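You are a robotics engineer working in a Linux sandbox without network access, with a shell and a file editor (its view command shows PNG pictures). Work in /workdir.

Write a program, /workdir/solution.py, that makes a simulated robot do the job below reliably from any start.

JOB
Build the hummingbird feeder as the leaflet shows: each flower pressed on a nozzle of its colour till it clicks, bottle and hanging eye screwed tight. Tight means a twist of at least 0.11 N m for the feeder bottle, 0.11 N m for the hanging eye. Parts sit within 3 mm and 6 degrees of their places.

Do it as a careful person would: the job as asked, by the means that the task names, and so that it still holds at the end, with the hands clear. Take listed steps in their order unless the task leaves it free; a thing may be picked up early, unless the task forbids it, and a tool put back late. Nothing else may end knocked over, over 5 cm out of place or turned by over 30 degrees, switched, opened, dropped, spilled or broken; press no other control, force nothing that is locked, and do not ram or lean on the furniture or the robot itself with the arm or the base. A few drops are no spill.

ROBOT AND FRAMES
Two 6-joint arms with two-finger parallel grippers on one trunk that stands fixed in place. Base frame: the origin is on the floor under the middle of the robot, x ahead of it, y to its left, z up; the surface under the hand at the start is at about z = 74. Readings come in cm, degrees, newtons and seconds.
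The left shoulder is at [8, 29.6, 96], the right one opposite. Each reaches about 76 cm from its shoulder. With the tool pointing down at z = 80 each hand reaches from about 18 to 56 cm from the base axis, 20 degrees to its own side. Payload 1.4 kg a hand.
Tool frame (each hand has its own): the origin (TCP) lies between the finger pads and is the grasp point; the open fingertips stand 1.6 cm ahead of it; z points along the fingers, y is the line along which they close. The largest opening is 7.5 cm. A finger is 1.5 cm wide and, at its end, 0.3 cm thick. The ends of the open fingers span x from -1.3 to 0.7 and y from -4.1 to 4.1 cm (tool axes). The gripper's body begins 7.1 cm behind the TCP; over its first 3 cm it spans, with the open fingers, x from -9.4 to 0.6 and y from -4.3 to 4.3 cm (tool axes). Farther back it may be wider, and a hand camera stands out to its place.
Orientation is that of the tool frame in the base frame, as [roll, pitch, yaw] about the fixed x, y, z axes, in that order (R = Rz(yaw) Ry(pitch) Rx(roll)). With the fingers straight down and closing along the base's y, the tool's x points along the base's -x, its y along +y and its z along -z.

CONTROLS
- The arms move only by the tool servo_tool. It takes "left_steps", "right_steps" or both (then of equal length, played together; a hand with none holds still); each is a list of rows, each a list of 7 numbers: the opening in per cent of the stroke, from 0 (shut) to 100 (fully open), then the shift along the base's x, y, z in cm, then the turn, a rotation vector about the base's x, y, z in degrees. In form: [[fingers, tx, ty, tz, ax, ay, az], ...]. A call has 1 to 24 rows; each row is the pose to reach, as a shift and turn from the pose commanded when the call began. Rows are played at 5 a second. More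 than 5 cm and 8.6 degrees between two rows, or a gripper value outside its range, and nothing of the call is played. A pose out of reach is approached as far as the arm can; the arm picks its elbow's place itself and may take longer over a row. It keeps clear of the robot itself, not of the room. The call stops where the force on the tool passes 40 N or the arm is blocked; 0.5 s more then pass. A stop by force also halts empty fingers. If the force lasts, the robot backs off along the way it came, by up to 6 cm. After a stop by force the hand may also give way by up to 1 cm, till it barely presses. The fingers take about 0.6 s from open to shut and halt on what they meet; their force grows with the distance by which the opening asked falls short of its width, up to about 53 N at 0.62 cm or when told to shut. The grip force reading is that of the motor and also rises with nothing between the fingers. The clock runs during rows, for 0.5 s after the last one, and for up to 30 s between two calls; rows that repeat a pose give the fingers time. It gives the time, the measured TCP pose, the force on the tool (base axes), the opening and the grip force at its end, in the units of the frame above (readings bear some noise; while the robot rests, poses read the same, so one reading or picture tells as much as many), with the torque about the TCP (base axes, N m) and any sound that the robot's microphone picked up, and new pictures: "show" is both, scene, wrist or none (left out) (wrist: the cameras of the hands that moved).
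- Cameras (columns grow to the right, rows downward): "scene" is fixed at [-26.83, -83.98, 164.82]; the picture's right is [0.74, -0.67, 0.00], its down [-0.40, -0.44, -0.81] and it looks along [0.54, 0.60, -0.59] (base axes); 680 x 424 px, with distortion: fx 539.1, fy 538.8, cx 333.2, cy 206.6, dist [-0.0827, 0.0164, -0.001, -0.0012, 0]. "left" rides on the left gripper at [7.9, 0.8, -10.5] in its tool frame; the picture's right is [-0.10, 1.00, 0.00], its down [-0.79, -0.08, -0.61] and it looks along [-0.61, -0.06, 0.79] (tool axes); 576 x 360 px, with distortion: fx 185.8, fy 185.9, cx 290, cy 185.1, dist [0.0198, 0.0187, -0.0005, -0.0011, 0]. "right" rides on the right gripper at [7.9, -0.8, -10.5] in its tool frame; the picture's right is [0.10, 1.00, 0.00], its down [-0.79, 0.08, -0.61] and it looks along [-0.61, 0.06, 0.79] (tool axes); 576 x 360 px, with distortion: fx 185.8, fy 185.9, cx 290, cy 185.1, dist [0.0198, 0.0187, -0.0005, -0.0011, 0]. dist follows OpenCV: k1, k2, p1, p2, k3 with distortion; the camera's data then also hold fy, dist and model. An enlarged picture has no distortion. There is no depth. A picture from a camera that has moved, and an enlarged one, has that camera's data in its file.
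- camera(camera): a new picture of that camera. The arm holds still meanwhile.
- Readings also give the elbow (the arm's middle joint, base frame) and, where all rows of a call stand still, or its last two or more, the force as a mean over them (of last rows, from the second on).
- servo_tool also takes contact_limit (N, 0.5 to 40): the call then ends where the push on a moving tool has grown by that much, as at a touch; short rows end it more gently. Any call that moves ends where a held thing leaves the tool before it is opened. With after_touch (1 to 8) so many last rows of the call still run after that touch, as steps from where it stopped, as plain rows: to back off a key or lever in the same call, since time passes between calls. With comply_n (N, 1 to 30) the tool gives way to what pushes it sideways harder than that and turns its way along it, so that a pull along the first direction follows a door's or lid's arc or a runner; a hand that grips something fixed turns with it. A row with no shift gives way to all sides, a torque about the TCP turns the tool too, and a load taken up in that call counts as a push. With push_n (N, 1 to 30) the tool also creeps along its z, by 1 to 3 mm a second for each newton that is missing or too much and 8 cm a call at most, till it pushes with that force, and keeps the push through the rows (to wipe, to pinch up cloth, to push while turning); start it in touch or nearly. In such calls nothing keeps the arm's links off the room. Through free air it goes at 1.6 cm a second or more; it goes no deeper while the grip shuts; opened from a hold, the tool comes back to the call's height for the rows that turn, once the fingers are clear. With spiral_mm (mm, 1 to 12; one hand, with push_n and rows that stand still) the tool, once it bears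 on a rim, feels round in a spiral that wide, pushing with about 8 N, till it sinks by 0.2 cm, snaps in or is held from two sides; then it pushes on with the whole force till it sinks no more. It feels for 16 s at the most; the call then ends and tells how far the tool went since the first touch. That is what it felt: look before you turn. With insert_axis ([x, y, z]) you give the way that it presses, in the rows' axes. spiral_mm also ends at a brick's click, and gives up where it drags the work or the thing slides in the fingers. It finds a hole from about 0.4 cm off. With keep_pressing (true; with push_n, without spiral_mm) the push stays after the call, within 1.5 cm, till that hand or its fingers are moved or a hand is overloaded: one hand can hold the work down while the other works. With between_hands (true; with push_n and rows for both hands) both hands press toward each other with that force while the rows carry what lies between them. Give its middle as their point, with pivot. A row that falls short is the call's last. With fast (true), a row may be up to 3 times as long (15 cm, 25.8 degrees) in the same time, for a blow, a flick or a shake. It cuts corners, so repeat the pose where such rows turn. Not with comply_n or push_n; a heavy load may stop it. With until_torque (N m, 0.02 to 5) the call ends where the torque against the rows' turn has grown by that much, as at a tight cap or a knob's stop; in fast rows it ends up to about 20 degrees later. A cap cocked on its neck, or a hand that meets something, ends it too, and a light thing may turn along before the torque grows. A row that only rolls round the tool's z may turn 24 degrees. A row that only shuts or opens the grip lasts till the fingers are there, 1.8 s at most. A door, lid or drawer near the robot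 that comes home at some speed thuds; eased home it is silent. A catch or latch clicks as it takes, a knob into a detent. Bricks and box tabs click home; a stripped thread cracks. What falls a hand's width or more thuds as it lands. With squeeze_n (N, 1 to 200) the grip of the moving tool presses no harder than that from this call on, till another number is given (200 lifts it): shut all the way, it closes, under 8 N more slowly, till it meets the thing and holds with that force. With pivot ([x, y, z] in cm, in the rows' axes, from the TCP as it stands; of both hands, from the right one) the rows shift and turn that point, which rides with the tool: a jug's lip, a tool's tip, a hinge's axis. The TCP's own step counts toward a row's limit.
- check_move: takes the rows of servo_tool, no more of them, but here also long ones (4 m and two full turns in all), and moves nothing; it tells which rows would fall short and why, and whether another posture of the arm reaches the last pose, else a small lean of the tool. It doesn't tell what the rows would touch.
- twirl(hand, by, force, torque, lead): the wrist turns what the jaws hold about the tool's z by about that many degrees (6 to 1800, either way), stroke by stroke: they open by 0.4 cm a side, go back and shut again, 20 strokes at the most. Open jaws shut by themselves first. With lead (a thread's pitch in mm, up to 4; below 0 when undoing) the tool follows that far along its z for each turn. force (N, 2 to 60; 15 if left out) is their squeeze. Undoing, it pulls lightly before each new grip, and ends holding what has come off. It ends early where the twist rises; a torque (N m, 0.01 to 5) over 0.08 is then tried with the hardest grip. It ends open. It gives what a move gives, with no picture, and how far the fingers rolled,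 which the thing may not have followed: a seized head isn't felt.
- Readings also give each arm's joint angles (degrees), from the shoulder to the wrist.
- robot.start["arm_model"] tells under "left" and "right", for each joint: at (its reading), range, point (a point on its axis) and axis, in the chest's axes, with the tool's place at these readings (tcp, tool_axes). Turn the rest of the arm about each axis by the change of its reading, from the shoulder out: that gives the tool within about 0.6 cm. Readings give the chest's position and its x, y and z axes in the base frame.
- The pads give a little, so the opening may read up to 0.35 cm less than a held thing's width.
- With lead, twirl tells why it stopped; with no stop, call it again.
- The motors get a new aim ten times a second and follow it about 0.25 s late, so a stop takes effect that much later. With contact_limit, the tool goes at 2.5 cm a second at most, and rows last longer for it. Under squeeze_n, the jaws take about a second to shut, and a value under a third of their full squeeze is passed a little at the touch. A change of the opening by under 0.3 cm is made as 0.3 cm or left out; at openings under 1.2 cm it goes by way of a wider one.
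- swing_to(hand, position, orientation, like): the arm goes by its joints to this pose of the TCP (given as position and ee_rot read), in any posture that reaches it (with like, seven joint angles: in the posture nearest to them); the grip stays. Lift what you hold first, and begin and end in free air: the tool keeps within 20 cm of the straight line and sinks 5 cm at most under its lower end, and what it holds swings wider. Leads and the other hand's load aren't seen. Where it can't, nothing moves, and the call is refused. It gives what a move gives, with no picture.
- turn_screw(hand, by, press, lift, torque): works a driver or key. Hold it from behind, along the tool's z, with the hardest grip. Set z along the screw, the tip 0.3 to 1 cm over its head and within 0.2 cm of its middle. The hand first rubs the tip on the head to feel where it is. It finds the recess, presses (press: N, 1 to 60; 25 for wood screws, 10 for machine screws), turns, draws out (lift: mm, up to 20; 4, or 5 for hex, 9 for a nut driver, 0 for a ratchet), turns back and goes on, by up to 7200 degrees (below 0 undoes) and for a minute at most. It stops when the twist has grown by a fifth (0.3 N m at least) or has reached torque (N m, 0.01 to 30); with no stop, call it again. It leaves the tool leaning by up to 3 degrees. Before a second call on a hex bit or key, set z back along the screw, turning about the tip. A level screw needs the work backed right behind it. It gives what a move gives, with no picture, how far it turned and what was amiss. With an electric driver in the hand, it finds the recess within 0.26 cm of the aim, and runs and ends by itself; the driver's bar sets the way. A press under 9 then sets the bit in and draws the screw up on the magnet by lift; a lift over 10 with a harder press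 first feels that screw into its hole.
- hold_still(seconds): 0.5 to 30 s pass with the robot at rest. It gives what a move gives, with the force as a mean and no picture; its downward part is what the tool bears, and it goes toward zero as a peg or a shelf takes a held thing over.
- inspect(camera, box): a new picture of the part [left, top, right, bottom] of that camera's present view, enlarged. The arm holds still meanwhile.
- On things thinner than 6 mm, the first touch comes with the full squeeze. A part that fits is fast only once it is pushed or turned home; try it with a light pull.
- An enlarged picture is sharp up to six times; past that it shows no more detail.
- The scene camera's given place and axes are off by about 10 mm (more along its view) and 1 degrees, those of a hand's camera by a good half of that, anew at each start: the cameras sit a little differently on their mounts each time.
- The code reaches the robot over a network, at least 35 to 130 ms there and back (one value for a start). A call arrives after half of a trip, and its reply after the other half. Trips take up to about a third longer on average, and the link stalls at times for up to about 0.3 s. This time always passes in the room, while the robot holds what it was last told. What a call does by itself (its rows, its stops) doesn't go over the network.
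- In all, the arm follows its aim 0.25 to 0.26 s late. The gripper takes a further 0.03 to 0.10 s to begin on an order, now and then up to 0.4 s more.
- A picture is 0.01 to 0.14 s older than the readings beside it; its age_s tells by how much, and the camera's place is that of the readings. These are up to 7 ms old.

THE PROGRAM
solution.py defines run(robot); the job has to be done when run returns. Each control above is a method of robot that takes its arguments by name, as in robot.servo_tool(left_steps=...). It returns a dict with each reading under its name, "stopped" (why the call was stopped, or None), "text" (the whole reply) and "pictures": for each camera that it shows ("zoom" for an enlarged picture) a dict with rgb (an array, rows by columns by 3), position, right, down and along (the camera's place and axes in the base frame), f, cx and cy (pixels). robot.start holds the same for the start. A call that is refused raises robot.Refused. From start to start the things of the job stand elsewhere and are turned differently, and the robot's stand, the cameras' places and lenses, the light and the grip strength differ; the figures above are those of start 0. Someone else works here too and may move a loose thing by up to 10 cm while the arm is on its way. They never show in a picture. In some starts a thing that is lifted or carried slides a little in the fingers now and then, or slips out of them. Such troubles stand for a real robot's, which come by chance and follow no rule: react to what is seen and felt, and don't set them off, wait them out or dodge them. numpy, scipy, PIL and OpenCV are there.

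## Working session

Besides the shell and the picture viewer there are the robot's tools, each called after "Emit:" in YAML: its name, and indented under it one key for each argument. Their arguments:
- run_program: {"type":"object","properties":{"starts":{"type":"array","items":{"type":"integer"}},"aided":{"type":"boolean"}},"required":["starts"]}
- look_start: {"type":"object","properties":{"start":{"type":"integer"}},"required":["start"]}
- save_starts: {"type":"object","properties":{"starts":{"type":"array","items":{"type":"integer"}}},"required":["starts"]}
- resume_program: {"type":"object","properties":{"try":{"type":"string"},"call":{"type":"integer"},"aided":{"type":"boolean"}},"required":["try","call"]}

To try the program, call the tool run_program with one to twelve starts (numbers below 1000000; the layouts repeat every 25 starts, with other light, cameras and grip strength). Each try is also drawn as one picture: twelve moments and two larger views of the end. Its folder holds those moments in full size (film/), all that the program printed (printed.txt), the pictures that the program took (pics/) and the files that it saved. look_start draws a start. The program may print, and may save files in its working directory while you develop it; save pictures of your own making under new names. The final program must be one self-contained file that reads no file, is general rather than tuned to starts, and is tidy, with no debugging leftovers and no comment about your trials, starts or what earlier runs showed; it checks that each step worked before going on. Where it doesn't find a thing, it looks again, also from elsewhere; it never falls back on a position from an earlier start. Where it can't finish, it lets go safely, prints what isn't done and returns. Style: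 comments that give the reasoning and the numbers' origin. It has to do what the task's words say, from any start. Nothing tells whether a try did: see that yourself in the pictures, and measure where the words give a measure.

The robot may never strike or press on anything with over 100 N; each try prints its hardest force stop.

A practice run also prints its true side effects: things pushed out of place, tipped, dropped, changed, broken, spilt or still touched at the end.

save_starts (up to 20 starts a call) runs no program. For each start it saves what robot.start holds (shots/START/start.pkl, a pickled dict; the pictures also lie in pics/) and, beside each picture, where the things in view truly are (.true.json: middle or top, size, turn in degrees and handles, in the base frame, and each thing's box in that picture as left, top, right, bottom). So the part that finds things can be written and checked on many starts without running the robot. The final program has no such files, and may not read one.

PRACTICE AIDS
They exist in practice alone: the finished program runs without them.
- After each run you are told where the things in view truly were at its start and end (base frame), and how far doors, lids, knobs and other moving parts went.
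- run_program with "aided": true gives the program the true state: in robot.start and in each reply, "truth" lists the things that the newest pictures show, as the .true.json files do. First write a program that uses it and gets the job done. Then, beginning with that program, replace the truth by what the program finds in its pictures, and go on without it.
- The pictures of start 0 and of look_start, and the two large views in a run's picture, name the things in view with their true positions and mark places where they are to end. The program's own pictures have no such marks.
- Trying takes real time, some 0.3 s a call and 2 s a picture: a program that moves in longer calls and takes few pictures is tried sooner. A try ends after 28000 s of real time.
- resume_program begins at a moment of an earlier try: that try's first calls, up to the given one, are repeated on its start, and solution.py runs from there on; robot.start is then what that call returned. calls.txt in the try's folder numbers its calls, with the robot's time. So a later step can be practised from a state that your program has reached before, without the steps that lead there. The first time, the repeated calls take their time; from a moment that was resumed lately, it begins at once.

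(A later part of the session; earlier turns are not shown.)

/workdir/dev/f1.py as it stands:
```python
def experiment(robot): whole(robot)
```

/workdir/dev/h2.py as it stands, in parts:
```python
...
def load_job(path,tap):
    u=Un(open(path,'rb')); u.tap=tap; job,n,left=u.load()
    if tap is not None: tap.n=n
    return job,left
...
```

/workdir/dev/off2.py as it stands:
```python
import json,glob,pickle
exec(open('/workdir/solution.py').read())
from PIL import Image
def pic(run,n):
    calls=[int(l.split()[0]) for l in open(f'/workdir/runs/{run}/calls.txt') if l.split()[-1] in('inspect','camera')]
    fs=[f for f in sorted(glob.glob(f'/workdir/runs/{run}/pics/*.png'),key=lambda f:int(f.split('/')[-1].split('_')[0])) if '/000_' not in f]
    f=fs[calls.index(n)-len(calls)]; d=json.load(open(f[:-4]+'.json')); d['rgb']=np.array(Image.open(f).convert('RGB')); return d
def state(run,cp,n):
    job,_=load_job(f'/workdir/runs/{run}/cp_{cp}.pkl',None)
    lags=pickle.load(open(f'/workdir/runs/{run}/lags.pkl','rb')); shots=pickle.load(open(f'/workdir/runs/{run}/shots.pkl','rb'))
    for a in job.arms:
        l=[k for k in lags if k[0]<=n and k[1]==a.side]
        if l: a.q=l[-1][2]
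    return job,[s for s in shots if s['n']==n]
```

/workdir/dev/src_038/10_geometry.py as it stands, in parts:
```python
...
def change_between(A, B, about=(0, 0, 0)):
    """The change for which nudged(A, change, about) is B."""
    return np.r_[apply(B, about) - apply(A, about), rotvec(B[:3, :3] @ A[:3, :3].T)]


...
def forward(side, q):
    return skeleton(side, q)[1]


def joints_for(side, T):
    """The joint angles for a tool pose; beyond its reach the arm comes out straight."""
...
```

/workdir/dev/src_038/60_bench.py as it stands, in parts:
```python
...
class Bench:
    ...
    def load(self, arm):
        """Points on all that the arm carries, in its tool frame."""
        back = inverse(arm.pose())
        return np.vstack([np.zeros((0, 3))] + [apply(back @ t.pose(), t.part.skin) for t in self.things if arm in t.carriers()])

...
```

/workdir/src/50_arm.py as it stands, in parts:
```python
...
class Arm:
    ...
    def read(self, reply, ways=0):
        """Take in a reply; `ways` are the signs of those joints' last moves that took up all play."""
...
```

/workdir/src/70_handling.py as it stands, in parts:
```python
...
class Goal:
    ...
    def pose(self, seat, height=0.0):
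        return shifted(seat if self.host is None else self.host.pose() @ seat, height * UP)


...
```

```bash
cd /workdir; cat runs/046*/log.txt | cut -c1-260
```

```text
J [44.6, 17.6, 0.0, 86.8, 75.1, 90.3, 44.3] ik [ 44.56  17.59  86.77  75.15  -0.35 -44.26] [0.02, 0.0, 0.0] [-0.1, 0.6, -0.5] []
[-3, 50, 45, 70, 0, 0] J [-3.1, 49.6, 0.0, 45.0, 70.1, 90.1, 0.3] ik [-3.1  49.66 44.92 70.11 -0.08 -0.29] [-0.02, -0.02, -0.1] [-2.5, 0.1, -0.4] []
[-3, 50, 45, 88, 0, 0] J [-3.0, 49.7, 0.0, 45.3, 80.6, 90.1, 0.1] ik [-3.   49.51 45.56 80.43 -0.11 -0.1 ] [-0.05, -0.87, -0.02] [-10.5, 0.7, -5.7] []
[-3, 50, 45, 75, 0, 0] J [-3.0, 50.3, 0.0, 45.5, 75.2, 90.1, 0.1] ik [-3.   50.21 45.65 75.04 -0.12 -0.1 ] [-0.01, 0.06, 0.0] [4.2, -0.2, 1.4] []
[-3, 30, 65, 75, 0, 0] J [-3.0, 31.2, 0.0, 64.3, 75.7, 90.1, 0.1] ik [-2.99 31.19 64.19 75.72 -0.12 -0.11] [-0.02, 0.07, -0.01] [6.2, -0.2, 3.0] []
[-3, 30, 65, 88, 0, 0] J [-3.1, 30.4, 0.0, 65.2, 84.1, 90.1, 0.0] ik [-3.03 30.38 65.33 84.09 -0.1  -0.07] [-0.05, -0.38, -0.02] [0.1, 0.7, -2.7] []
[-3, 30, 65, 75, 0, 0] J [-3.0, 30.4, 0.0, 65.2, 75.2, 90.1, 0.1] ik [-2.97 30.45 65.19 75.26 -0.1  -0.03] [0.02, 0.07, -0.02] [1.0, -0.3, -0.1] []
[-3, 15, 80, 75, 0, 0] J [-2.9, 16.1, 0.0, 79.5, 75.2, 90.1, 0.1] ik [-2.91 16.11 79.54 75.15 -0.11 -0.09] [0.01, 0.02, 0.02] [5.4, -0.8, 1.7] []
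[-3, 15, 80, 88, 0, 0] J [-3.0, 15.5, 0.0, 80.0, 85.7, 90.1, 0.0] ik [-2.96 15.59 80.   85.71 -0.1  -0.04] [0.01, -0.24, 0.03] [4.3, -0.6, 1.5] []
[-3, 15, 80, 75, 0, 0] J [-3.0, 15.3, 0.0, 80.3, 75.3, 90.0, 0.0] ik [-3.   15.32 80.37 75.21  0.    0.  ] [0.03, 0.03, -0.01] [0.6, 1.2, -1.0] []
[-3, 40, 70, 75, 0, 0] J [-3.0, 39.0, 0.0, 71.3, 74.2, 90.0, 0.0] ik [-2.95 38.92 71.3  74.18  0.   -0.05] [0.0, -0.07, -0.01] [-7.3, 0.3, -1.9] []
[-3, 40, 70, 88, 0, 0] J [-3.0, 39.5, 0.0, 70.6, 83.6, 90.0, 0.0] ik [-2.95 39.53 70.62 83.65 -0.01  0.05] [-0.01, -0.43, 0.0] [0.2, -0.5, -1.0] []
[-3, 40, 70, 75, 0, 0] J [-3.0, 39.5, 0.0, 70.4, 75.5, 90.0, 0.0] ik [-2.99 39.5  70.38 75.61  0.   -0.01] [0.0, 0.05, 0.02] [-5.4, -0.1, -0.9] []
[-3, 55, 30, 75, 0, 0] J [-3.0, 55.0, 0.0, 32.4, 74.7, 90.0, 0.0] ik [-3.05 55.   32.44 74.66 -0.01 -0.04] [0.01, 0.05, -0.02] [-7.6, 0.1, -5.0] []
[-3, 55, 30, 88, 0, 0] J [-3.0, 55.0, 0.0, 31.6, 76.2, 90.0, 0.0] ik [-2.99 55.14 31.34 76.33 -0.   -0.01] [-0.04, -1.27, 0.0] [-8.1, 0.7, -8.5] []
stat {} real 49
```

```bash
cd /workdir; dev/mk f1.py; cat > /tmp/a.py <<'EOF'
exec(open('/workdir/dev/off2.py').read())
def show(run,side,qs,cp='white_flower_3'):
    job,_=load_job(f'runs/{run}/cp_{cp}.pkl',None); arm=getattr(job,side); print(run,side,job.beliefs.x[arm.own].round(1))
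    job.beliefs.x[arm.own[22:]]=0
    for q in qs:
        q=np.array(q,float); T=arm.pose(q=q); print('  ',q,'->',joints_for(side,T).round(1),change_between(forward(side,q),T).round(1))
show('038_start125','right',[[-3,49.7,45.3,80.6,0,0],[-3,30.4,65.2,84.1,0,0],[-3,15.5,80,85.7,0,0],[-3,39.5,70.6,83.6,0,0],[-3,55,31.6,76.2,0,0]])
show('038_start136','right',[[7,61.3,37.4,79.6,0,3],[10.8,58.3,42.1,80.9,-8.8,-2.6],[10.4,63.6,43.1,80.5,-9.8,-2.3],[41,22.9,68.4,84.9,0,-5]])
show('038_start131','left',[[-63,76.4,25.6,85.6,-1.4,-34.8],[-52.8,76.6,25.1,84.,-2.1,-17.8]])
show('038_start128','right',[[-3,49.7,45.3,80.6,0,0]])
EOF
python3 /tmp/a.py
```

```text
038_start125 right [-1.6  0.4  3.   1.5  1.  -2.8  0.7  0.2  0.2  0.1 -1.   0.5  0.1  0.  -0.4  0.2 -0.4  0.1  0.3  0.5  0.7  0.4  0.   0.  -0.  -0.  -0.   0. ]
   [-3.  49.7 45.3 80.6  0.   0. ] -> [-3.7 50.9 44.7 84.4  1.  -3.3] [-1.4  0.1 -0.4  1.4  4.3 -3.9]
   [-3.  30.4 65.2 84.1  0.   0. ] -> [-3.7 31.1 65.5 87.3  1.  -3.3] [-1.4  0.2 -0.2  1.1  4.2 -4. ]
   [-3.  15.5 80.  85.7  0.   0. ] -> [-3.6 16.1 80.7 88.6  1.  -3.4] [-1.4  0.3 -0.2  1.1  4.1 -4. ]
   [-3.  39.5 70.6 83.6  0.   0. ] -> [-3.6 40.  71.  86.8  1.1 -3.3] [-1.4  0.3  0.2  0.4  4.1 -4.1]
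   [-3.  55.  31.6 76.2  0.   0. ] -> [-3.7 57.2 29.2 80.9  0.9 -3.3] [-1.4 -0.  -0.9  2.   4.4 -3.7]
038_start136 right [-0.6 -0.7  1.8  3.  -0.1 -0.4  1.2 -0.3 -0.7  0.1 -1.2 -0.1 -0.3  0.2 -0.3  0.2 -0.7 -0.1  0.7  0.7  1.1  0.3  0.  -0.  -0.   0.   0.   0. ]
   [ 7.  61.3 37.4 79.6  0.   3. ] -> [ 6.1 66.3 29.2 86.7 -0.3  2.9] [-0.7 -0.9 -0.3 -0.7  3.9 -1. ]
   [10.8 58.3 42.1 80.9 -8.8 -2.6] -> [ 9.9 62.1 36.4 86.7 -9.2 -2.6] [-0.6 -1.  -0.3 -1.1  3.7 -0.9]
   [10.4 63.6 43.1 80.5 -9.8 -2.3] -> [  9.5  67.6  36.7  86.6 -10.2  -2.3] [-0.6 -0.9 -0.1 -1.1  3.6 -0.9]
   [41.  22.9 68.4 84.9  0.  -5. ] -> [39.7 23.4 69.5 87.2 -1.  -4.7] [-0.3 -1.7 -0.6 -3.3  2.3 -1.1]
038_start131 left [-0.3  0.2  0.1  2.2  1.2 -1.1  0.4 -0.2 -1.  -0.7 -1.9 -0.   0.  -0.   0.  -0.4 -1.   0.1  0.6  0.5  0.2  0.4  0.1  0.  -0.  -0.2  0.   0. ]
   [-63.   76.4  25.6  85.6  -1.4 -34.8] -> [-63.   74.4  31.5  83.1   1.  -36. ] [ 0.3  1.  -0.6  2.2 -1.3 -1.6]
   [-52.8  76.6  25.1  84.   -2.1 -17.8] -> [-53.   74.4  31.   81.4   0.3 -19. ] [ 0.1  0.9 -0.5  2.2 -1.1 -1.6]
038_start128 right [-0.7  1.5 -0.9  4.5  0.8 -1.2  0.2  0.1 -1.  -0.3 -1.6 -0.2  0.2 -0.1 -0.4 -0.1 -0.2  0.1  0.2  0.3  0.6  0.4  0.   0.  -0.   0.   0.  -0. ]
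   [-3.  49.7 45.3 80.6  0.   0. ] -> [-3.8 48.4 48.6 82.5  0.6 -1.4] [-1.9 -0.2 -0.2  0.9  3.9 -2.1]
```

```bash
cd /workdir; sed -n '/STEP white flower 1/,/\[330\]/p' runs/038_start131/log.txt | cut -c1-200 | grep -v "stops so far.: .[0-9].*}$\|^      fit" | head -120
```

```text
STEP white flower 1 call 367 clock 556.0
  [367] pick left white flower slant0 tilt0 at[30 37 77]
   [368] servo_tool None {'stops so far': 1}
   [368] l n19 at[30.09 37.14 85.06] off[ 0.22 -0.19  0.15] F[4.7, 0.9, 0.9] T[-0.01, 0.01, -0.08] g4.64  
   [370] servo_tool None {'stops so far': 1}
   [370] l n3 at[29.84 37.2  79.64] off[ 0.55 -0.13  0.4 ] F[-0.8, -0.5, 1.8] T[-0.05, 0.06, -0.03] g4.64  
   [372] servo_tool None {'stops so far': 1}
   [372] l n8 at[29.61 37.   79.64] off[ 0.29 -0.3   0.38] F[0.4, -0.2, 1.8] T[-0.06, 0.0, 0.04] g4.64  
   [373] servo_tool None {'stops so far': 1}
   [373] l n8 at[29.73 36.95 79.76] off[ 0.42 -0.39  0.52] F[0.9, -1.2, 2.0] T[-0.04, 0.01, 0.04] g4.64  
   [374] servo_tool None {'stops so far': 1}
   [374] l n8 at[29.64 37.14 79.66] off[ 0.33 -0.22  0.42] F[0.1, -1.9, 1.1] T[-0.05, 0.01, 0.03] g4.64  
   [375] servo_tool None {'stops so far': 1}
   [375] l n8 at[29.6  37.14 79.71] off[ 0.27 -0.22  0.47] F[-0.5, -0.9, 1.6] T[-0.04, 0.07, 0.03] g4.64  
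   [376] servo_tool None {'stops so far': 1}
   [376] l n8 at[29.75 37.26 76.54] off[ 0.47 -0.08  0.47] F[-0.3, 0.0, 2.1] T[-0.04, 0.04, -0.03] g4.64  
   [377] servo_tool None {'stops so far': 1}
   [377] l n3 at[29.67 37.3  76.44] off[ 0.39 -0.05  0.36] F[-0.6, -0.5, 1.6] T[-0.01, -0.12, 0.02] g2.95 {'squeeze_n': 40} 
  [377] close_on left white flower slant0 tilt0 at[30 37 77] gap 2.95
   [378] servo_tool None {'stops so far': 1}
   [378] l n5 at[29.82 37.28 79.67] off[-0.35  0.05 -0.51] F[-0.2, 1.0, -3.9] T[-0.01, -0.07, 0.0] g2.95  
   route [4.5 2.  2.  0. ] 0.2 (25, [[31, 36, 80], [38, 31, 83], [42, 25, 87], [43, 15, 88], [42, 5, 86]])
   [380] servo_tool None {'stops so far': 1}
   [381] servo_tool None {'stops so far': 1}
   [381] l n26 at[39.11 -1.67 82.01] off[0.44 0.26 0.46] F[-8.1, 7.9, -0.2] T[-0.01, -0.04, -0.05] g2.95  
  [381] carry left  q[-43  61  48  70  -2   6] tilt1 slid[ 0.01  0.01  0.08  0.08  0.47 -0.7 ]
   [385] servo_tool None {'stops so far': 1}
   [385] l n8 at[38.7  -1.5  81.39] off[0.52 0.18 0.95] F[-0.7, 1.1, 1.5] T[0.05, -0.01, -0.04] g2.95  
   [386] servo_tool None {'stops so far': 1}
   [386] l n10 at[38.54 -1.32 81.17] off[0.39 0.36 0.76] F[2.2, -1.0, 0.3] T[0.04, -0.01, -0.05] g2.95  
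   [387] servo_tool None {'stops so far': 1}
   [387] l n10 at[38.56 -1.5  81.14] off[0.36 0.22 0.69] F[-2.8, 4.4, 0.7] T[-0.02, -0.04, -0.03] g2.95  
   [388] servo_tool None {'stops so far': 1}
   [388] l n9 at[38.65 -1.57 81.33] off[0.46 0.16 0.88] F[-1.5, 1.5, 1.2] T[0.06, -0.03, -0.03] g2.95  
  [391] align left    off[0.01 0.04 1.61] err[-0.09  0.03  0.05] tilt0
   [392] servo_tool None {'heard': 'snap', 'stops so far': 1}
   [392] l n11 at[38.54 -1.48 79.73] off[ 0.59 -0.09  2.14] F[-6.4, 6.1, 2.7] T[-0.15, -0.07, 0.04] g2.95  snap
  [392] press_on left    True off[-0.12  0.11 -0.02] F[-6.4, 6.1, 2.7] 
   [393] servo_tool None {'stops so far': 1}
   [393] l n2 at[38.55 -1.54 79.92] off[0.47 0.1  0.72] F[-0.4, -0.6, 0.7] T[0.04, 0.0, -0.01] g2.95  
   [394] servo_tool None {'stops so far': 1}
   [394] l n3 at[38.43 -1.47 79.74] off[0.35 0.17 0.53] F[-5.6, 5.8, 1.0] T[-0.03, -0.1, -0.05] g4.16  
   [395] servo_tool None {'stops so far': 1}
   [395] l n5 at[38.49 -1.65 83.  ] off[ 0.12  0.3  -0.73] F[-2.4, 3.3, -1.2] T[-0.01, -0.08, 0.01] g4.16  
DONE white flower 1 call 397
STEP white flower 2 call 397 clock 604.6
  [397] pick left white flower slant0 tilt0 at[48 31 77]
   [398] servo_tool None {'stops so far': 1}
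   [398] l n12 at[48.45 31.39 84.76] off[-0.06 -0.41 -0.46] F[6.3, 0.5, -0.4] T[0.01, 0.01, 0.04] g4.64  
   [400] servo_tool None {'stops so far': 1}
   [400] l n3 at[48.34 31.43 79.86] off[ 0.21 -0.29  0.93] F[0.3, -1.2, 1.1] T[0.04, 0.07, 0.06] g4.64  
   [402] servo_tool None {'stops so far': 1}
   [402] l n8 at[48.45 31.29 79.68] off[ 0.3  -0.53  0.76] F[-0.2, -1.2, 1.0] T[-0.07, 0.02, 0.02] g4.64  
   [403] servo_tool None {'stops so far': 1}
   [403] l n9 at[48.37 31.45 79.48] off[ 0.23 -0.43  0.55] F[-3.6, -1.3, 0.7] T[-0.02, 0.0, 0.03] g4.64  
   [404] servo_tool None {'stops so far': 1}
   [404] l n8 at[48.4  31.61 76.59] off[ 0.29 -0.3   0.82] F[0.2, -0.3, 1.3] T[-0.1, 0.09, 0.08] g4.64  
   [405] servo_tool None {'stops so far': 1}
   [405] l n3 at[48.32 31.69 76.53] off[ 0.2  -0.23  0.74] F[-2.3, -1.4, 1.3] T[-0.01, -0.07, 0.0] g2.95 {'squeeze_n': 40} 
  [405] close_on left white flower slant0 tilt0 at[48 31 77] gap 2.95
   [406] servo_tool None {'stops so far': 1}
   [406] l n6 at[48.34 31.7  79.65] off[-0.38  0.02 -0.82] F[-0.7, 0.3, -2.1] T[0.04, -0.01, 0.0] g2.95  
   route [4.5 2.  2.  0. ] 0.3 (15, [[48, 29, 81], [44, 16, 83], [36, 6, 84]])
   [408] servo_tool None {'stops so far': 1}
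   [408] l n17 at[31.37  2.69 82.15] off[ 0.31 -0.06  0.75] F[2.4, -2.0, 1.8] T[0.04, 0.06, 0.12] g2.95  
  [408] carry left  q[-46  40  86  54  -3  10] tilt1 slid[ 0.    0.01  0.05  0.66 -0.27 -0.04]
   [412] servo_tool None {'stops so far': 1}
   [412] l n7 at[31.35  2.57 81.29] off[0.56 0.1  0.69] F[-0.3, 0.9, 1.7] T[0.02, -0.03, -0.02] g2.95  
   [416] servo_tool None {'stops so far': 1}
   [416] l n8 at[31.32  2.51 81.19] off[0.56 0.02 0.61] F[-0.3, 2.2, 3.1] T[0.01, -0.04, -0.03] g2.95  
  [419] align left    off[ 0.01 -0.06  1.42] err[ 0.09 -0.01  0.05] tilt1
   [420] servo_tool None {'stops so far': 1}
   [420] l n10 at[31.22  2.6  79.88] off[ 0.42 -0.29  1.72] F[-0.4, 0.0, 5.9] T[-0.03, 0.04, -0.04] g2.95  
   [421] servo_tool None {'heard': 'snap', 'stops so far': 1}
   [421] l n4 at[31.22  2.62 79.67] off[ 0.61 -0.64  2.92] F[-2.0, 3.1, 12.2] T[-0.16, -0.01, -0.02] g2.95  snap
  [421] press_on left    True off[-0.09  0.06 -0.11] F[-2.0, 3.1, 12.2] 
   [422] servo_tool None {'stops so far': 1}
   [422] l n2 at[31.12  2.65 79.78] off[ 0.31 -0.04  0.8 ] F[-1.5, 1.8, 1.6] T[-0.09, 0.06, 0.02] g2.95  
   [423] servo_tool None {'stops so far': 1}
   [423] l n3 at[31.1   2.66 79.75] off[ 0.29 -0.04  0.77] F[-1.8, 2.8, 0.4] T[-0.05, -0.03, -0.03] g4.16  
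   [424] servo_tool None {'stops so far': 1}
   [424] l n6 at[31.14  2.59 82.87] off[-0.08  0.36 -0.7 ] F[-0.5, 0.6, -2.2] T[-0.05, -0.03, -0.01] g4.16  
DONE white flower 2 call 426
STEP white flower 3 call 426 clock 643.6
  [426] pick left white flower slant-0 tilt0 at[55 47 76]
   [427] servo_tool None {'stops so far': 1}
   [427] l n18 at[55.11 47.42 84.9 ] off[ 0.06 -0.38  0.79] F[-7.4, -1.7, -1.2] T[0.02, -0.05, 0.07] g4.64  
   [429] servo_tool None {'stops so far': 1}
   [429] l n3 at[55.43 47.39 79.82] off[ 0.36 -0.27  1.15] F[-0.3, -0.7, 2.6] T[-0.03, 0.03, 0.02] g4.64  
   [431] servo_tool None {'stops so far': 1}
   [431] l n8 at[55.47 47.16 79.16] off[ 0.35 -0.48  0.5 ] F[-8.2, -2.3, 0.0] T[-0.07, 0.01, 0.04] g4.64  
   [432] servo_tool None {'stops so far': 1}
   [432] l n10 at[55.54 47.4  79.21] off[ 0.41 -0.28  0.43] F[3.3, 0.3, 1.7] T[-0.05, 0.06, 0.03] g4.64  
   [433] servo_tool None {'stops so far': 1}
   [433] l n8 at[55.26 47.26 78.95] off[ 0.12 -0.41  0.09] F[0.1, -1.0, -0.4] T[-0.1, 0.01, 0.03] g4.64  
   [434] servo_tool None {'stops so far': 1}
   [434] l n9 at[55.55 47.3  79.71] off[ 0.36 -0.41  0.73] F[-7.4, -3.8, 1.3] T[-0.03, -0.03, 0.06] g4.64  
   [435] servo_tool None {'stops so far': 1}
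   [435] l n8 at[55.57 47.44 76.6 ] off[ 0.44 -0.28  0.84] F[-5.2, -1.3, 1.4] T[-0.05, 0.0, 0.05] g4.64  
   [436] servo_tool None {'stops so far': 1}
   [436] l n3 at[55.48 47.45 76.35] off[ 0.33 -0.29  0.59] F[-7.0, -2.0, 1.3] T[-0.03, 0.01, 0.01] g2.93 {'squeeze_n': 40} 
  [436] close_on left white flower slant-0 tilt0 at[55 47 76] gap 2.93
   [437] servo_tool None {'stops so far': 1}
   [437] l n6 at[55.18 47.48 79.14] off[-0.34 -0.3  -1.33] F[-1.0, -1.5, -2.5] T[-0.01, -0.05, 0.03] g2.93  
   route [4.5 2.  2.  0. ] 0.3 (23, [[56, 45, 80], [56, 29, 83], [51, 15, 85], [42, 3, 86], [31, -5, 84]])
   [439] servo_tool None {'stops so far': 1}
   [440] servo_tool None {'stops so far': 1}
   [440] l n26 at[31.57 -5.77 82.08] off[-0.29  0.12  0.5 ] F[-5.7, 7.3, -1.5] T[-0.01, -0.05, -0.01] g2.93  
  [440] carry left  q[-57  56  57  67  -1 -21] tilt2 slid[ 0.31  0.01  0.22  0.24 -1.19  0.2 ]
   [444] servo_tool None {'stops so far': 1}
   [444] l n7 at[31.63 -5.75 81.36] off[0.56 0.22 0.82] F[-1.5, 3.1, 1.7] T[0.03, -0.05, -0.06] g2.93  
   [445] servo_tool None {'stops so far': 1}
   [445] l n10 at[31.79 -5.98 81.48] off[0.71 0.09 0.9 ] F[0.9, 0.6, 1.1] T[0.06, -0.05, -0.05] g2.93  
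   [446] servo_tool None {'stops so far': 1}
   [446] l n10 at[31.53 -5.95 81.46] off[0.49 0.09 0.92] F[-1.1, 3.7, 0.7] T[0.05, -0.04, -0.03] g2.93  
   [447] servo_tool None {'stops so far': 1}
   [447] l n10 at[31.7  -5.8  81.22] off[0.65 0.23 0.68] F[1.5, -1.4, 0.9] T[0.08, -0.03, -0.02] g2.93  
   [451] servo_tool None {'stops so far': 1}
   [451] l n10 at[31.51 -5.9  81.4 ] off[0.48 0.18 0.85] F[-2.9, 6.2, -0.7] T[0.01, -0.02, -0.02] g2.93  
   [452] servo_tool None {'stops so far': 1}
```

```bash
cd /workdir; sed -n '/STEP yellow flower 3/,/STEP white flower 1/p' runs/038_start131/log.txt | cut -c1-170 | grep -v "stops so far.: .*}$\|^      fit" | head -90
```

```text
STEP yellow flower 3 call 169 clock 260.2
  [169] fetch yellow flower
  [169] pick left yellow flower slant30 tilt30 at[65 30 76]
   route [4.5 2.  2.  0. ] 0.1 (15, [[37, -6, 83], [50, 3, 85], [59, 16, 85]])
   [170] l n18 at[63.25 29.   84.66] off[-0.22 -0.7  -0.63] F[9.1, -1.1, 0.5] T[-0.09, 0.08, 0.01] g4.64  
   [172] l n3 at[64.39 29.52 79.74] off[-0.3  -0.47  0.78] F[-5.9, 0.0, 0.3] T[-0.03, 0.08, 0.07] g4.64  
   [174] l n8 at[64.7  29.6  79.56] off[-0.1  -0.35  0.64] F[-6.2, 0.4, 0.9] T[0.01, 0.04, 0.06] g4.64  
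   [175] l n8 at[65.61 29.82 76.37] off[ 0.04 -0.26  0.71] F[-3.2, -0.5, 1.4] T[0.0, 0.08, 0.05] g4.64  
   [176] l n3 at[65.87 29.86 76.41] off[ 0.3  -0.21  0.77] F[-9.3, 0.7, 1.3] T[-0.03, -0.06, 0.0] g2.93 {'squeeze_n': 40} 
  [176] close_on left yellow flower slant30 tilt30 at[65 30 76] gap 2.93
   [177] l n6 at[64.57 29.9  79.3 ] off[ 0.09 -0.   -0.82] F[-1.9, -1.1, -0.6] T[-0.06, -0.11, 0.03] g2.93  
   route [4.5 2.  2.  0. ] 0.1 (19, [[64, 29, 80], [59, 26, 82], [53, 23, 82], [46, 22, 80]])
   [179] l n20 at[41.91 22.1  78.88] off[ 0.1   0.39 -0.14] F[4.2, 0.2, -0.8] T[-0.03, 0.09, 0.04] g2.93  
  [179] carry left  q[-12  21 130  -2   0   4] tilt31 slid[-0.05  0.01  0.23  0.24 -0.01  0.08]
   [182] l n7 at[41.56 22.08 77.65] off[ 0.32 -0.26  0.48] F[0.5, -1.5, 2.3] T[0.0, 0.07, 0.03] g2.93  
   [183] l n7 at[41.78 22.03 76.54] off[ 0.51 -0.29  0.71] F[-1.4, 0.0, 4.1] T[0.01, 0.09, 0.01] g2.93  
   [184] l n2 at[41.87 22.02 76.58] off[-0.65 -0.04 -0.67] F[-2.3, -0.7, -1.0] T[0.05, -0.02, 0.0] g2.93  
   [185] l n3 at[41.88 22.02 76.59] off[-0.64 -0.04 -0.65] F[-1.2, -0.2, -1.0] T[0.03, 0.06, 0.03] g4.14  
   [186] l n5 at[40.93 22.26 79.85] off[ 0.29 -0.16 -0.03] F[3.3, -1.2, -3.0] T[-0.01, -0.07, -0.01] g4.14  
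  [187] set_down left   
  [187] pick left yellow flower slant0 tilt0 at[42 22 76]
   [188] l n6 at[42.03 22.02 84.88] off[ 0.17 -0.22  0.44] F[-4.7, -0.2, 0.5] T[0.0, -0.02, 0.03] g4.62  
   [190] l n3 at[42.13 21.93 79.74] off[ 0.39 -0.31  0.65] F[0.5, -0.5, 1.3] T[0.04, 0.03, -0.05] g4.62  
   [192] l n8 at[42.02 21.91 79.58] off[ 0.24 -0.47  0.53] F[-0.7, -0.2, 1.2] T[-0.04, -0.01, 0.02] g4.62  
   [193] l n8 at[41.94 22.08 76.62] off[ 0.21 -0.38  0.72] F[0.0, -0.8, 1.3] T[-0.05, 0.06, 0.02] g4.62  
   [194] l n3 at[41.91 22.12 76.4 ] off[ 0.18 -0.34  0.49] F[0.4, -1.0, 1.8] T[0.07, 0.0, 0.03] g2.95 {'squeeze_n': 40} 
  [194] close_on left yellow flower slant0 tilt0 at[42 22 77] gap 2.95
   [195] l n5 at[41.95 22.16 79.66] off[-0.52 -0.14 -0.72] F[0.2, -0.3, -2.3] T[-0.05, -0.03, 0.04] g2.95  
   route [4.5 2.  2.  0. ] 0.2 (22, [[42, 20, 80], [43, 10, 83], [40, 0, 86], [33, -9, 89], [28, -13, 84]])
   [198] l n25 at[ 28.9  -12.48  82.12] off[-0.06 -0.36  1.02] F[-1.5, -1.3, 1.9] T[0.07, -0.03, 0.07] g2.95  
  [198] carry left  q[-65  62  44  72  -3 -49] tilt1 slid[ 0.01  0.01  0.02  0.06  0.34 -0.15]
   [202] l n7 at[ 28.93 -12.24  80.5 ] off[0.45 0.17 0.37] F[4.1, -6.3, 2.5] T[-0.05, 0.08, -0.05] g2.95  
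   [203] l n10 at[ 29.04 -12.35  80.93] off[0.58 0.15 0.65] F[2.2, -1.0, -0.1] T[0.04, -0.06, -0.07] g2.95  
   [204] l n10 at[ 28.84 -12.36  81.  ] off[0.39 0.14 0.7 ] F[-1.1, 6.5, 1.0] T[-0.02, -0.05, -0.05] g2.95  
   [205] l n10 at[ 28.78 -12.48  80.94] off[0.31 0.03 0.63] F[-1.7, 6.2, -0.6] T[-0.01, -0.03, -0.02] g2.95  
   [209] l n8 at[ 28.87 -12.51  81.17] off[0.42 0.01 0.84] F[-1.7, 4.1, 0.6] T[0.02, -0.02, -0.07] g2.95  
  [212] align left    off[-0.02  0.03  1.57] err[-0.09 -0.02 -0.05] tilt0
   [213] l n12 at[ 28.76 -12.56  80.24] off[ 0.74 -0.48  2.97] F[-0.2, -0.6, 7.9] T[-0.01, 0.06, 0.02] g2.95  
  [213] press_on left    False off[-0.15 -0.07  0.65] F[-0.2, -0.6, 7.9] 
   [214] l n7 at[ 28.66 -12.31  81.16] off[ 0.02  0.56 -1.1 ] F[-0.4, 1.3, -2.0] T[-0.1, 0.0, 0.01] g2.95  
   [218] l n8 at[ 29.44 -12.85  81.71] off[0.42 0.13 0.14] F[-1.2, 4.8, -0.8] T[-0.01, -0.08, -0.01] g2.95  
   [219] l n8 at[ 29.32 -12.66  80.88] off[ 0.45 -0.1   0.58] F[2.2, -4.1, 1.4] T[0.01, 0.0, -0.02] g2.95  
   [220] l n9 at[ 29.42 -12.46  80.91] off[0.53 0.09 0.54] F[-1.4, 4.3, 0.1] T[0.05, 0.01, -0.09] g2.95  
   [221] l n8 at[ 29.36 -12.68  81.22] off[ 0.49 -0.1   0.82] F[-0.1, 1.2, 1.0] T[0.04, 0.0, -0.04] g2.95  
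   [225] l n8 at[ 29.51 -12.67  80.98] off[ 0.5   0.24 -0.32] F[2.8, -6.0, -0.7] T[0.05, -0.01, -0.1] g2.95  
   [226] l n8 at[ 29.38 -12.6   80.88] off[ 0.37  0.32 -0.49] F[3.9, -8.2, -0.5] T[0.04, -0.03, -0.02] g2.95  
   [230] l n8 at[ 29.41 -12.82  81.2 ] off[ 0.39  0.18 -0.23] F[0.9, -0.6, -0.6] T[0.02, -0.05, -0.03] g2.95  
   [231] l n8 at[ 29.27 -12.43  80.85] off[ 0.25  0.52 -0.57] F[0.8, 1.5, -1.5] T[0.0, -0.08, 0.0] g2.95  
   [232] l n8 at[ 29.5  -12.79  81.63] off[0.49 0.2  0.17] F[-1.6, 5.8, -0.9] T[-0.01, -0.08, -0.05] g2.95  
   [233] l n8 at[ 29.32 -12.89  81.47] off[0.34 0.04 0.14] F[-4.2, 11.8, -1.5] T[-0.04, -0.06, -0.09] g2.95  
   [237] l n8 at[ 29.32 -12.63  80.93] off[ 0.34  0.23 -0.3 ] F[3.3, -5.4, 0.1] T[0.04, -0.04, -0.03] g2.95  
   [241] l n8 at[ 29.38 -12.85  81.29] off[0.39 0.1  0.03] F[-1.2, 4.7, -0.8] T[-0.02, -0.03, -0.04] g2.95  
   [242] l n8 at[ 29.39 -12.78  80.87] off[ 0.38  0.09 -0.36] F[1.6, -3.5, -0.8] T[0.06, -0.07, -0.01] g2.95  
   [243] l n8 at[ 29.18 -12.39  80.48] off[ 0.15  0.47 -0.8 ] F[0.7, 0.3, -0.9] T[0.02, 0.01, 0.0] g2.95  
   [244] l n8 at[ 29.36 -12.83  81.14] off[ 0.29  0.1  -0.28] F[4.0, -8.5, -0.8] T[0.04, 0.02, -0.02] g2.95  
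  [245] align left    off[ 0.   -0.22  1.59] err[ 0.09 -0.07  0.16] tilt0
   [246] l n12 at[ 29.15 -12.66  80.25] off[ 0.42 -0.07  1.94] F[-1.5, 1.6, 4.8] T[-0.05, -0.03, 0.05] g2.95  
  [246] press_on left    False off[-0.23 -0.05  0.7 ] F[-1.5, 1.6, 4.8] 
   [247] l n4 at[ 29.29 -12.98  82.08] off[ 0.28 -0.26  1.03] F[-2.5, 8.5, 0.7] T[-0.04, -0.04, 0.06] g2.95  
   [251] l n8 at[ 29.59 -12.59  81.03] off[ 0.34  0.38 -0.43] F[-0.9, 1.9, -1.1] T[0.0, -0.05, -0.01] g2.95  
   [255] l n8 at[ 29.6  -12.48  81.26] off[0.5  0.25 0.11] F[-1.4, 4.8, 0.1] T[0.0, -0.07, -0.06] g2.95  
   [256] l n8 at[ 29.54 -12.69  80.97] off[ 0.33  0.26 -0.34] F[3.7, -7.0, -1.2] T[0.07, 0.02, -0.06] g2.95  
   [260] l n10 at[ 28.96 -10.93  79.7 ] off[0.48 0.33 0.12] F[-1.3, 5.9, -0.1] T[0.01, -0.05, -0.01] g2.95  
   [261] l n8 at[ 29.11 -11.55  79.68] off[ 0.31  0.48 -0.64] F[4.2, -6.9, -1.2] T[0.07, -0.02, -0.06] g2.95  
   [262] l n8 at[ 29.36 -12.2   80.64] off[ 0.42  0.21 -0.1 ] F[-1.3, 4.3, -0.9] T[-0.01, -0.06, -0.03] g2.95  
   [263] l n8 at[ 29.36 -12.35  80.45] off[ 0.29  0.3  -0.55] F[2.9, -4.1, -1.0] T[0.03, -0.01, -0.05] g2.95  
   [267] l n11 at[ 29.15 -11.73  80.23] off[ 1.49 -2.27  2.47] F[-1.1, 2.7, 7.2] T[-0.85, -0.4, -0.04] g2.95  
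   [268] l n8 at[ 29.37 -12.05  80.26] off[ 1.39 -1.85  1.98] F[1.4, -2.4, 4.8] T[-0.18, -0.09, -0.02] g2.95  
   [269] l n7 at[ 29.4  -12.17  80.31] off[ 1.13 -1.33  1.39] F[0.2, 0.7, 3.8] T[-0.39, -0.22, -0.02] g2.95  
   [270] l n8 at[ 29.14 -11.9   80.31] off[ 0.73 -0.73  1.08] F[4.0, -7.3, 4.3] T[-0.04, 0.03, -0.04] g2.95  
   [274] l n8 at[ 29.65 -12.64  80.75] off[ 0.25  0.64 -0.86] F[3.2, -7.5, -1.1] T[0.08, 0.0, -0.03] g2.95  
   [275] l n8 at[ 29.87 -13.09  82.36] off[0.5  0.22 0.77] F[-2.8, 6.4, 0.9] T[-0.04, -0.05, -0.04] g2.95  
   [276] l n8 at[ 29.78 -13.05  81.92] off[0.39 0.26 0.32] F[-0.8, 4.1, 0.2] T[-0.07, -0.05, -0.08] g2.95  
   [277] l n12 at[ 29.08 -10.97  79.36] off[ 1.54 -1.88  1.88] F[-4.3, 9.2, 7.2] T[-0.83, -0.33, -0.02] g2.95  
  [278] align left    off[-0.41  1.82 -0.2 ] err[ 0.13  0.11 -0.24] tilt4
   [279] l n11 at[ 29.5  -12.22  79.42] off[ 1.   -0.38  2.2 ] F[0.7, -1.1, 7.3] T[-0.3, -0.14, 0.02] g2.95  
   [280] l n7 at[ 29.42 -12.17  79.21] off[ 1.29 -1.45  4.64] F[1.5, -2.4, 15.0] T[-0.14, 0.03, 0.09] g2.95  
   [281] l n5 at[ 29.41 -12.26  79.08] off[ 1.51 -1.45  6.15] F[-1.4, 3.7, 18.0] T[-0.07, -0.02, 0.09] g2.95  
   [282] l n6 at[ 29.4  -12.31  78.99] off[ 1.98 -1.92  8.05] F[-3.6, 7.8, 24.7] T[-1.06, -0.46, -0.06] g2.95  
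   [283] l n6 at[ 29.33 -12.27  78.35] off[ 2.44 -2.46  9.43] F[-1.4, 4.3, 28.3] T[-0.71, -0.37, 0.02] g2.95  
  [283] press_on left    False off[-0.14  0.42 -1.21] F[-1.4, 4.3, 28.3] 
   [284] l n15 at[ 28.91 -11.34  80.24] off[-0.16  0.79 -0.73] F[-2.3, 3.6, -1.3] T[-0.01, -0.05, 0.01] g2.95  
  cover turned 286
   [288] l n10 at[29.33 -9.6  79.  ] off[ 1.29 -1.69  2.29] F[-2.7, 5.1, 7.6] T[-0.5, -0.23, -0.08] g2.95  
   [289] l n8 at[29.54 -9.78 78.96] off[ 1.57 -2.19  2.97] F[1.9, -2.3, 10.4] T[-0.9, -0.44, 0.0] g2.95  
   [290] l n6 at[29.29 -9.2  78.96] off[ 1.37 -1.6   3.06] F[2.3, -3.7, 11.8] T[-0.23, -0.11, 0.0] g2.95  
   [291] l n8 at[29.48 -9.29 78.93] off[ 1.56 -1.69  3.03] F[-3.1, 6.9, 10.6] T[-0.71, -0.43, -0.01] g2.95  
   [295] l n7 at[29.94 -9.35 78.96] off[ 1.15 -2.72  3.17] F[-6.2, 9.1, 13.4] T[-1.28, -0.76, -0.13] g2.95  
   [296] l n8 at[30.31 -8.76 78.96] off[ 1.36 -2.17  3.12] F[-5.7, 8.4, 12.7] T[-1.02, -0.67, -0.01] g2.95  
   [297] l n8 at[30.42 -8.63 78.94] off[ 1.45 -2.03  3.09] F[-5.4, 8.4, 12.4] T[-1.05, -0.71, -0.05] g2.95  
```

```bash
cd /workdir; for s in 125 131 136; do echo $s; grep " true \[" runs/038_start$s/log.txt | cut -c1-120 | head -12; done; sed -n '/\[297\] l/,/STEP white flower 1/p' runs/038_start131/log.txt | cut -c1-170 | grep -v "stops so far.: .*}$\|^      fit" | grep -v "^   \[" | head -30
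```

```text
125
    basin true [38.7, 4.9, 76.7] 156.0 0 err [-1.13 -0.32 -0.02] axis 0.1
    cover true [63.3, 15.6, 74.9] -13.0 0 err [-1.42 -0.81 -0.  ] axis 0.1
    hood true [45.3, -20.0, 75.7] -130.0 0 err [-1.6  -0.09  0.01] axis 0.1
    ant cup true [36.1, -39.9, 75.0] -93.0 0 err [-1.76  0.18  0.  ] axis 0.0
    yellow flower true [45.0, 56.8, 75.0] -57.0 0 err [-0.49 -1.13  0.05] axis 0.0
    white flower true [45.2, 45.6, 75.0] -168.0 0 err [-0.72 -0.93  0.05] axis 0.0
    yellow flower true [38.6, 47.5, 75.0] 39.0 0 err [-0.56 -0.87  0.05] axis 0.0
    white flower true [44.3, 38.8, 75.0] -29.0 0 err [-0.82 -0.79  0.05] axis 0.0
    yellow flower true [58.6, 44.0, 75.0] 159.0 0 err [-0.85 -1.09  0.05] axis 0.0
    white flower true [76.9, 33.6, 75.0] -88.0 0 err [-1.35 -1.19  0.05] axis 0.0
    bottle true [64.3, -22.4, 76.8] 136.0 90 err [-1.86 -0.33 -0.02] axis 1.7
    hanging eye true [59.1, -10.8, 74.9] -77.0 106 err [-1.71 -0.43  0.01] axis 0.7
131
    basin true [44.9, -8.2, 76.7] 62.0 0 err [-0.65  0.07 -0.01] axis 0.2
    cover true [60.9, 18.3, 74.9] 101.0 0 err [-0.76 -0.36 -0.  ] axis 0.1
    hood true [61.2, -33.7, 75.7] -153.0 0 err [-0.88  0.3  -0.  ] axis 0.1
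    ant cup true [48.8, -40.1, 75.0] 78.0 0 err [-0.74  0.38 -0.  ] axis 0.0
    yellow flower true [66.7, 30.2, 75.0] 81.0 0 err [-0.85 -0.53  0.05] axis 0.0
    white flower true [49.4, 31.7, 75.0] 103.0 0 err [-0.5  -0.54  0.05] axis 0.0
    yellow flower true [49.4, 15.8, 75.0] 14.0 0 err [-0.57 -0.25  0.06] axis 0.0
    white flower true [30.6, 37.4, 75.0] 125.0 0 err [-0.32 -0.42  0.05] axis 0.0
    yellow flower true [47.4, 24.7, 75.0] 106.0 0 err [-0.49 -0.44  0.05] axis 0.0
    white flower true [56.4, 47.7, 75.0] -52.0 0 err [-0.61 -0.79  0.05] axis 0.0
    bottle true [39.8, -38.9, 76.8] -16.0 90 err [-0.65  0.4  -0.  ] axis 0.8
    hanging eye true [45.1, -23.8, 74.9] 4.0 106 err [-0.62  0.14  0.02] axis 0.8
136
    basin true [38.1, -2.0, 76.7] 98.0 0 err [-0.63 -0.87 -0.01] axis 0.1
    cover true [59.1, -5.6, 74.9] -139.0 0 err [-0.89 -1.06  0.01] axis 0.1
    hood true [69.1, -41.7, 75.7] 175.0 0 err [-1.49 -0.63 -0.  ] axis 0.0
    ant cup true [51.8, -40.9, 75.0] -108.0 0 err [-1.24 -0.49  0.01] axis 0.0
    yellow flower true [48.9, 29.3, 75.0] 145.0 0 err [-0.35 -1.38  0.05] axis 0.0
    white flower true [37.8, 34.1, 75.0] -48.0 0 err [-0.12 -1.27  0.05] axis 0.0
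    yellow flower true [61.3, 18.8, 75.0] 61.0 0 err [-0.72 -1.47  0.05] axis 0.0
    white flower true [58.1, 25.1, 75.0] -34.0 0 err [-0.56 -1.48  0.04] axis 0.0
    yellow flower true [41.6, 18.7, 75.0] -102.0 0 err [-0.41 -1.14  0.06] axis 0.0
    white flower true [60.3, 9.6, 75.0] 97.0 0 err [-0.78 -1.24  0.05] axis 0.0
    bottle true [48.7, -25.6, 76.8] 10.0 90 err [-0.96 -0.6  -0.04] axis 0.8
    hanging eye true [42.7, -16.6, 74.9] -151.0 106 err [-0.82 -0.62  0.01] axis 1.9
  [320] align left    off[-0.71  1.7   0.11] err[1.19 1.   0.07] tilt3
yellow flower 3: the left hand was stopped: stopped in row 1 (left hand): the arm was blocked (hand on something outside); the commanded pose is now the measured one
  [326] recover 
  [330] put_away left
   route [4.5 2.  2.  0. ] 0.3 (16, [[32, -6, 81], [37, 1, 84], [41, 9, 80], [42, 17, 78]])
  [331] carry left  q[-18  47  86  51  -2   5] tilt5 slid[ 0.01 -0.01 -0.5   0.18 -3.95  0.62]
  [339] set_down left   
  [340] pick left yellow flower slant-0 tilt0 at[42 18 77]
  cover turned 342
  [348] close_on left yellow flower slant-0 tilt0 at[42 18 77] gap 2.95
   route [4.5 2.  2.  0. ] 0.1 (14, [[42, 16, 80], [42, 8, 83], [39, 0, 83]])
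  [351] carry left  q[-52  60  48  70  -2 -46] tilt0 slid[-0.    0.01  0.03 -0.37  0.17  0.27]
  [361] align left    off[-0.01  0.04  1.42] err[-0.07  0.15 -0.01] tilt1
  [362] press_on left    True off[-0.29 -0.01 -0.08] F[-4.6, 7.2, 4.8] 
DONE yellow flower 3 call 367
STEP white flower 1 call 367 clock 556.0
```

```bash
cd /workdir; cat > /tmp/a.py <<'EOF'
exec(open('/workdir/dev/off2.py').read())
L=pickle.load(open('runs/038_start131/lags.pkl','rb'))
for l in L:
    if 198<=l[0]<=268: print(l[0],'q',l[2].round(1),'cmd',l[3].round(1),'read',forward('left',l[2])[:3,3],l[8])
EOF
python3 /tmp/a.py; sed -n '/\[212\] align/,/\[245\] align/p' runs/038_start131/log.txt | grep "fit" | grep "basin\|cover" | cut -c1-150
```

```text
198 q [-65.5  62.3  43.9  71.5  -2.6 -49.2] cmd [-65.2  63.3  44.4  71.2  -2.8 -49.5] read [ 28.54 -13.2   82.95] travel
202 q [-65.6  65.3  42.1  71.7  -2.2 -48.8] cmd [-66.1  66.1  41.4  72.1  -2.3 -48.6] read [ 28.51 -13.19  81.26] settle
203 q [-65.6  64.3  43.   71.1  -2.1 -49.2] cmd [-66.2  65.7  41.8  71.8  -2.2 -48.6] read [ 28.64 -13.27  81.71] settle
204 q [-65.8  64.4  42.6  71.7  -2.  -49.2] cmd [-66.2  65.5  42.1  71.7  -2.1 -48.6] read [ 28.43 -13.25  81.78] settle
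205 q [-65.9  64.4  42.7  71.4  -2.1 -48.9] cmd [-66.2  65.4  42.3  71.5  -2.1 -48.5] read [ 28.37 -13.36  81.73] settle
209 q [-65.9  65.   41.   72.6  -1.8 -48.6] cmd [-66.3  66.   41.   72.4  -2.  -48.4] read [ 28.43 -13.42  81.97] settle
213 q [-66.1  65.4  42.3  71.   -2.  -48.8] cmd [-66.4  68.4  43.4  69.6  -2.8 -49.1] read [ 28.3  -13.5   81.05] slide
214 q [-66.1  65.5  40.2  73.9  -1.7 -48.8] cmd [-66.3  64.6  39.2  74.3  -2.  -49.2] read [ 28.23 -13.2   81.96] slide
218 q [-65.1  70.1  29.8  78.7  -1.5 -42.5] cmd [-65.6  69.2  31.9  77.4  -1.6 -42.1] read [ 29.05 -13.71  82.51] settle
219 q [-65.2  69.7  32.6  76.8  -1.6 -42.7] cmd [-65.5  70.   33.3  76.6  -1.6 -42.2] read [ 28.92 -13.51  81.68] settle
220 q [-65.   68.8  34.2  76.1  -1.5 -42.6] cmd [-65.5  69.8  33.6  76.4  -1.6 -42.2] read [ 29.03 -13.3   81.7 ] settle
221 q [-65.2  69.1  32.9  76.8  -1.4 -42.7] cmd [-65.6  69.7  33.8  76.3  -1.6 -42.2] read [ 28.97 -13.51  82.02] settle
225 q [-65.   71.9  28.   79.5  -1.6 -42.7] cmd [-65.5  70.   30.9  77.8  -1.9 -42.2] read [ 29.1  -13.63  81.76] settle
226 q [-65.1  70.8  30.5  78.1  -1.6 -42.6] cmd [-65.5  69.5  31.7  77.3  -2.  -42.2] read [ 28.97 -13.54  81.66] settle
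230 q [-65.1  71.7  27.8  79.4  -1.8 -42.8] cmd [-65.5  70.6  29.3  78.6  -2.2 -42.3] read [ 29.03 -13.85  82.01] settle
231 q [-65.   70.2  31.7  77.6  -1.9 -42.5] cmd [-65.4  70.2  30.2  78.2  -2.2 -42.3] read [ 28.89 -13.42  81.64] settle
232 q [-64.9  70.1  29.9  78.4  -2.1 -42.7] cmd [-65.4  69.8  30.8  77.8  -2.2 -42.3] read [ 29.14 -13.74  82.45] settle
233 q [-65.2  70.3  29.8  78.5  -1.9 -42.7] cmd [-65.4  69.7  31.3  77.6  -2.2 -42.4] read [ 28.95 -13.82  82.29] settle
237 q [-65.   70.5  31.3  77.8  -2.2 -42.5] cmd [-65.4  69.7  31.9  77.4  -2.3 -42.3] read [ 28.83 -13.5   81.57] settle
241 q [-65.1  72.4  26.3  80.5  -2.1 -42.9] cmd [-65.5  71.5  28.1  79.5  -2.2 -42.4] read [ 28.98 -13.83  82.05] settle
242 q [-65.   72.2  27.6  79.5  -2.2 -42.7] cmd [-65.4  70.9  29.3  78.8  -2.2 -42.4] read [ 28.99 -13.74  81.63] settle
243 q [-65.1  71.4  30.4  78.6  -2.  -42.9] cmd [-65.4  70.6  29.8  78.6  -2.1 -42.4] read [ 28.77 -13.33  81.23] settle
244 q [-65.1  71.2  29.   78.8  -1.9 -42.5] cmd [-65.4  70.2  30.2  78.3  -2.1 -42.5] read [ 28.97 -13.75  81.92] settle
246 q [-65.2  69.6  34.2  75.4  -2.2 -42.6] cmd [-65.4  71.8  34.3  74.4  -2.8 -43.2] read [ 28.74 -13.58  81.04] slide
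247 q [-65.2  70.5  28.   80.   -2.1 -43. ] cmd [-65.3  71.6  28.4  79.9  -2.1 -43.2] read [ 28.92 -13.84  82.89] slide
251 q [-64.7  72.3  27.   80.2  -2.2 -42.9] cmd [-65.2  71.8  26.8  80.2  -2.3 -42.6] read [ 29.18 -13.57  81.84] settle
255 q [-64.7  73.8  23.6  82.6  -2.1 -43.5] cmd [-65.2  73.3  24.8  81.8  -2.4 -42.7] read [ 29.21 -13.48  82.03] settle
256 q [-64.8  73.1  25.5  81.   -2.2 -43.3] cmd [-65.2  72.8  25.3  81.   -2.4 -42.7] read [ 29.15 -13.67  81.76] settle
260 q [-64.7  75.2  25.2  84.1  -1.9 -42.8] cmd [-65.3  75.6  24.8  84.1  -2.1 -42.5] read [ 28.54 -11.99  80.42] settle
261 q [-64.9  75.3  24.8  83.1  -1.7 -43.1] cmd [-65.3  74.5  24.8  82.8  -2.1 -42.6] read [ 28.7  -12.59  80.43] settle
262 q [-64.9  74.3  24.1  82.6  -1.9 -43.1] cmd [-65.3  73.8  24.8  82.3  -2.2 -42.6] read [ 28.98 -13.21  81.42] settle
263 q [-64.9  73.8  25.6  81.3  -2.  -43. ] cmd [-65.3  73.5  24.8  81.9  -2.2 -42.6] read [ 28.97 -13.34  81.23] settle
267 q [-65.   76.   22.2  84.5  -1.2 -42.3] cmd [-65.3  78.3  24.8  87.   -1.9 -42.3] read [ 28.79 -12.74  80.98] settle
268 q [-65.   76.6  20.7  84.6  -1.1 -42.6] cmd [-65.2  77.4  24.8  85.7  -2.1 -42.4] read [ 29.01 -13.04  81.02] settle
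      fit[216] left basin n200 q0.61 s0.4 d[-0.03  0.01 -0.03  0.1   0.    0.  ] sd[0.24 0.24 0.11] -> [0.02 0.02 0.02]
      fit[216] left cover n206 q0.76 s3.9 d[-0.   -0.08  0.01  0.11  0.07  6.76] sd[0.08 0.08 0.08] -> [0.01 0.01 0.03]
      fit[217] scene basin n266 q0.80 s1.0 d[ 0.07 -0.24 -0.29 -0.14 -0.04 -0.  ] sd[0.11 0.29 0.36] -> [0.02 0.07 0.1 ]
      fit[217] scene cover n486 q0.86 s2.4 d[-0.14  0.53  0.58  0.03  0.1   0.25] sd[0.08 0.28 0.35] -> [0.02 0.1  0.12]
      fit[223] left basin n195 q0.68 s1.8 d[-0.03 -0.2  -0.05 -0.1  -0.02  0.01] sd[0.11 0.12 0.12] -> [0.02 0.02 0.02]
      fit[223] left cover n193 q0.79 s1.1 d[ 0.02 -0.06 -0.01  0.01  0.04 -0.01] sd[0.05 0.06 0.08] -> [0.01 0.01 0.03]
      fit[224] scene basin n236 q0.80 s1.4 d[ 0.06 -0.19 -0.19 -0.01  0.07  0.  ] sd[0.07 0.28 0.36] -> [0.03 0.1  0.13]
      fit[224] scene cover n480 q0.86 s1.6 d[-0.07  0.38  0.47  0.06  0.1   0.05] sd[0.07 0.28 0.35] -> [0.02 0.1  0.13]
      fit[228] left basin n189 q0.67 s1.8 d[ 0.01 -0.17 -0.06 -0.18 -0.02 -0.01] sd[0.1  0.1  0.11] -> [0.02 0.02 0.02]
      fit[228] left cover n192 q0.82 s0.9 d[ 0.03 -0.03  0.03  0.01  0.05  0.05] sd[0.05 0.05 0.08] -> [0.01 0.01 0.03]
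      fit[229] scene basin n231 q0.81 s1.2 d[ 0.05 -0.19 -0.2  -0.01  0.04  0.  ] sd[0.07 0.28 0.36] -> [0.03 0.1  0.13]
      fit[229] scene cover n473 q0.84 s1.5 d[-0.07  0.37  0.45  0.06  0.07  0.04] sd[0.07 0.28 0.35] -> [0.02 0.1  0.13]
      fit[235] left basin n199 q0.71 s3.1 d[-0.16  0.14 -0.26  0.17  0.13  0.07] sd[0.11 0.11 0.12] -> [0.02 0.02 0.02]
      fit[235] left cover n195 q0.79 s0.9 d[ 0.   -0.04 -0.01  0.06  0.04  0.1 ] sd[0.05 0.05 0.08] -> [0.01 0.01 0.03]
      fit[236] scene basin n238 q0.79 s1.2 d[ 0.05 -0.19 -0.2   0.01  0.06  0.  ] sd[0.07 0.28 0.35] -> [0.03 0.1  0.13]
      fit[236] scene cover n495 q0.85 s1.4 d[-0.07  0.36  0.45  0.05  0.05  0.02] sd[0.07 0.27 0.35] -> [0.02 0.1  0.13]
      fit[239] left basin n182 q0.66 s2.7 d[ 0.08 -0.16  0.08 -0.14 -0.17 -0.03] sd[0.07 0.07 0.09] -> [0.02 0.02 0.02]
      fit[239] left cover n194 q0.77 s2.3 d[ 0.04 -0.09  0.05  0.01  0.04 -0.03] sd[0.05 0.05 0.07] -> [0.01 0.01 0.03]
      fit[240] scene basin n230 q0.79 s1.1 d[ 0.05 -0.19 -0.21 -0.01  0.03  0.  ] sd[0.07 0.27 0.35] -> [0.03 0.1  0.13]
      fit[240] scene cover n472 q0.84 s1.4 d[-0.07  0.36  0.44  0.04  0.05  0.02] sd[0.07 0.27 0.35] -> [0.02 0.1  0.13]
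```

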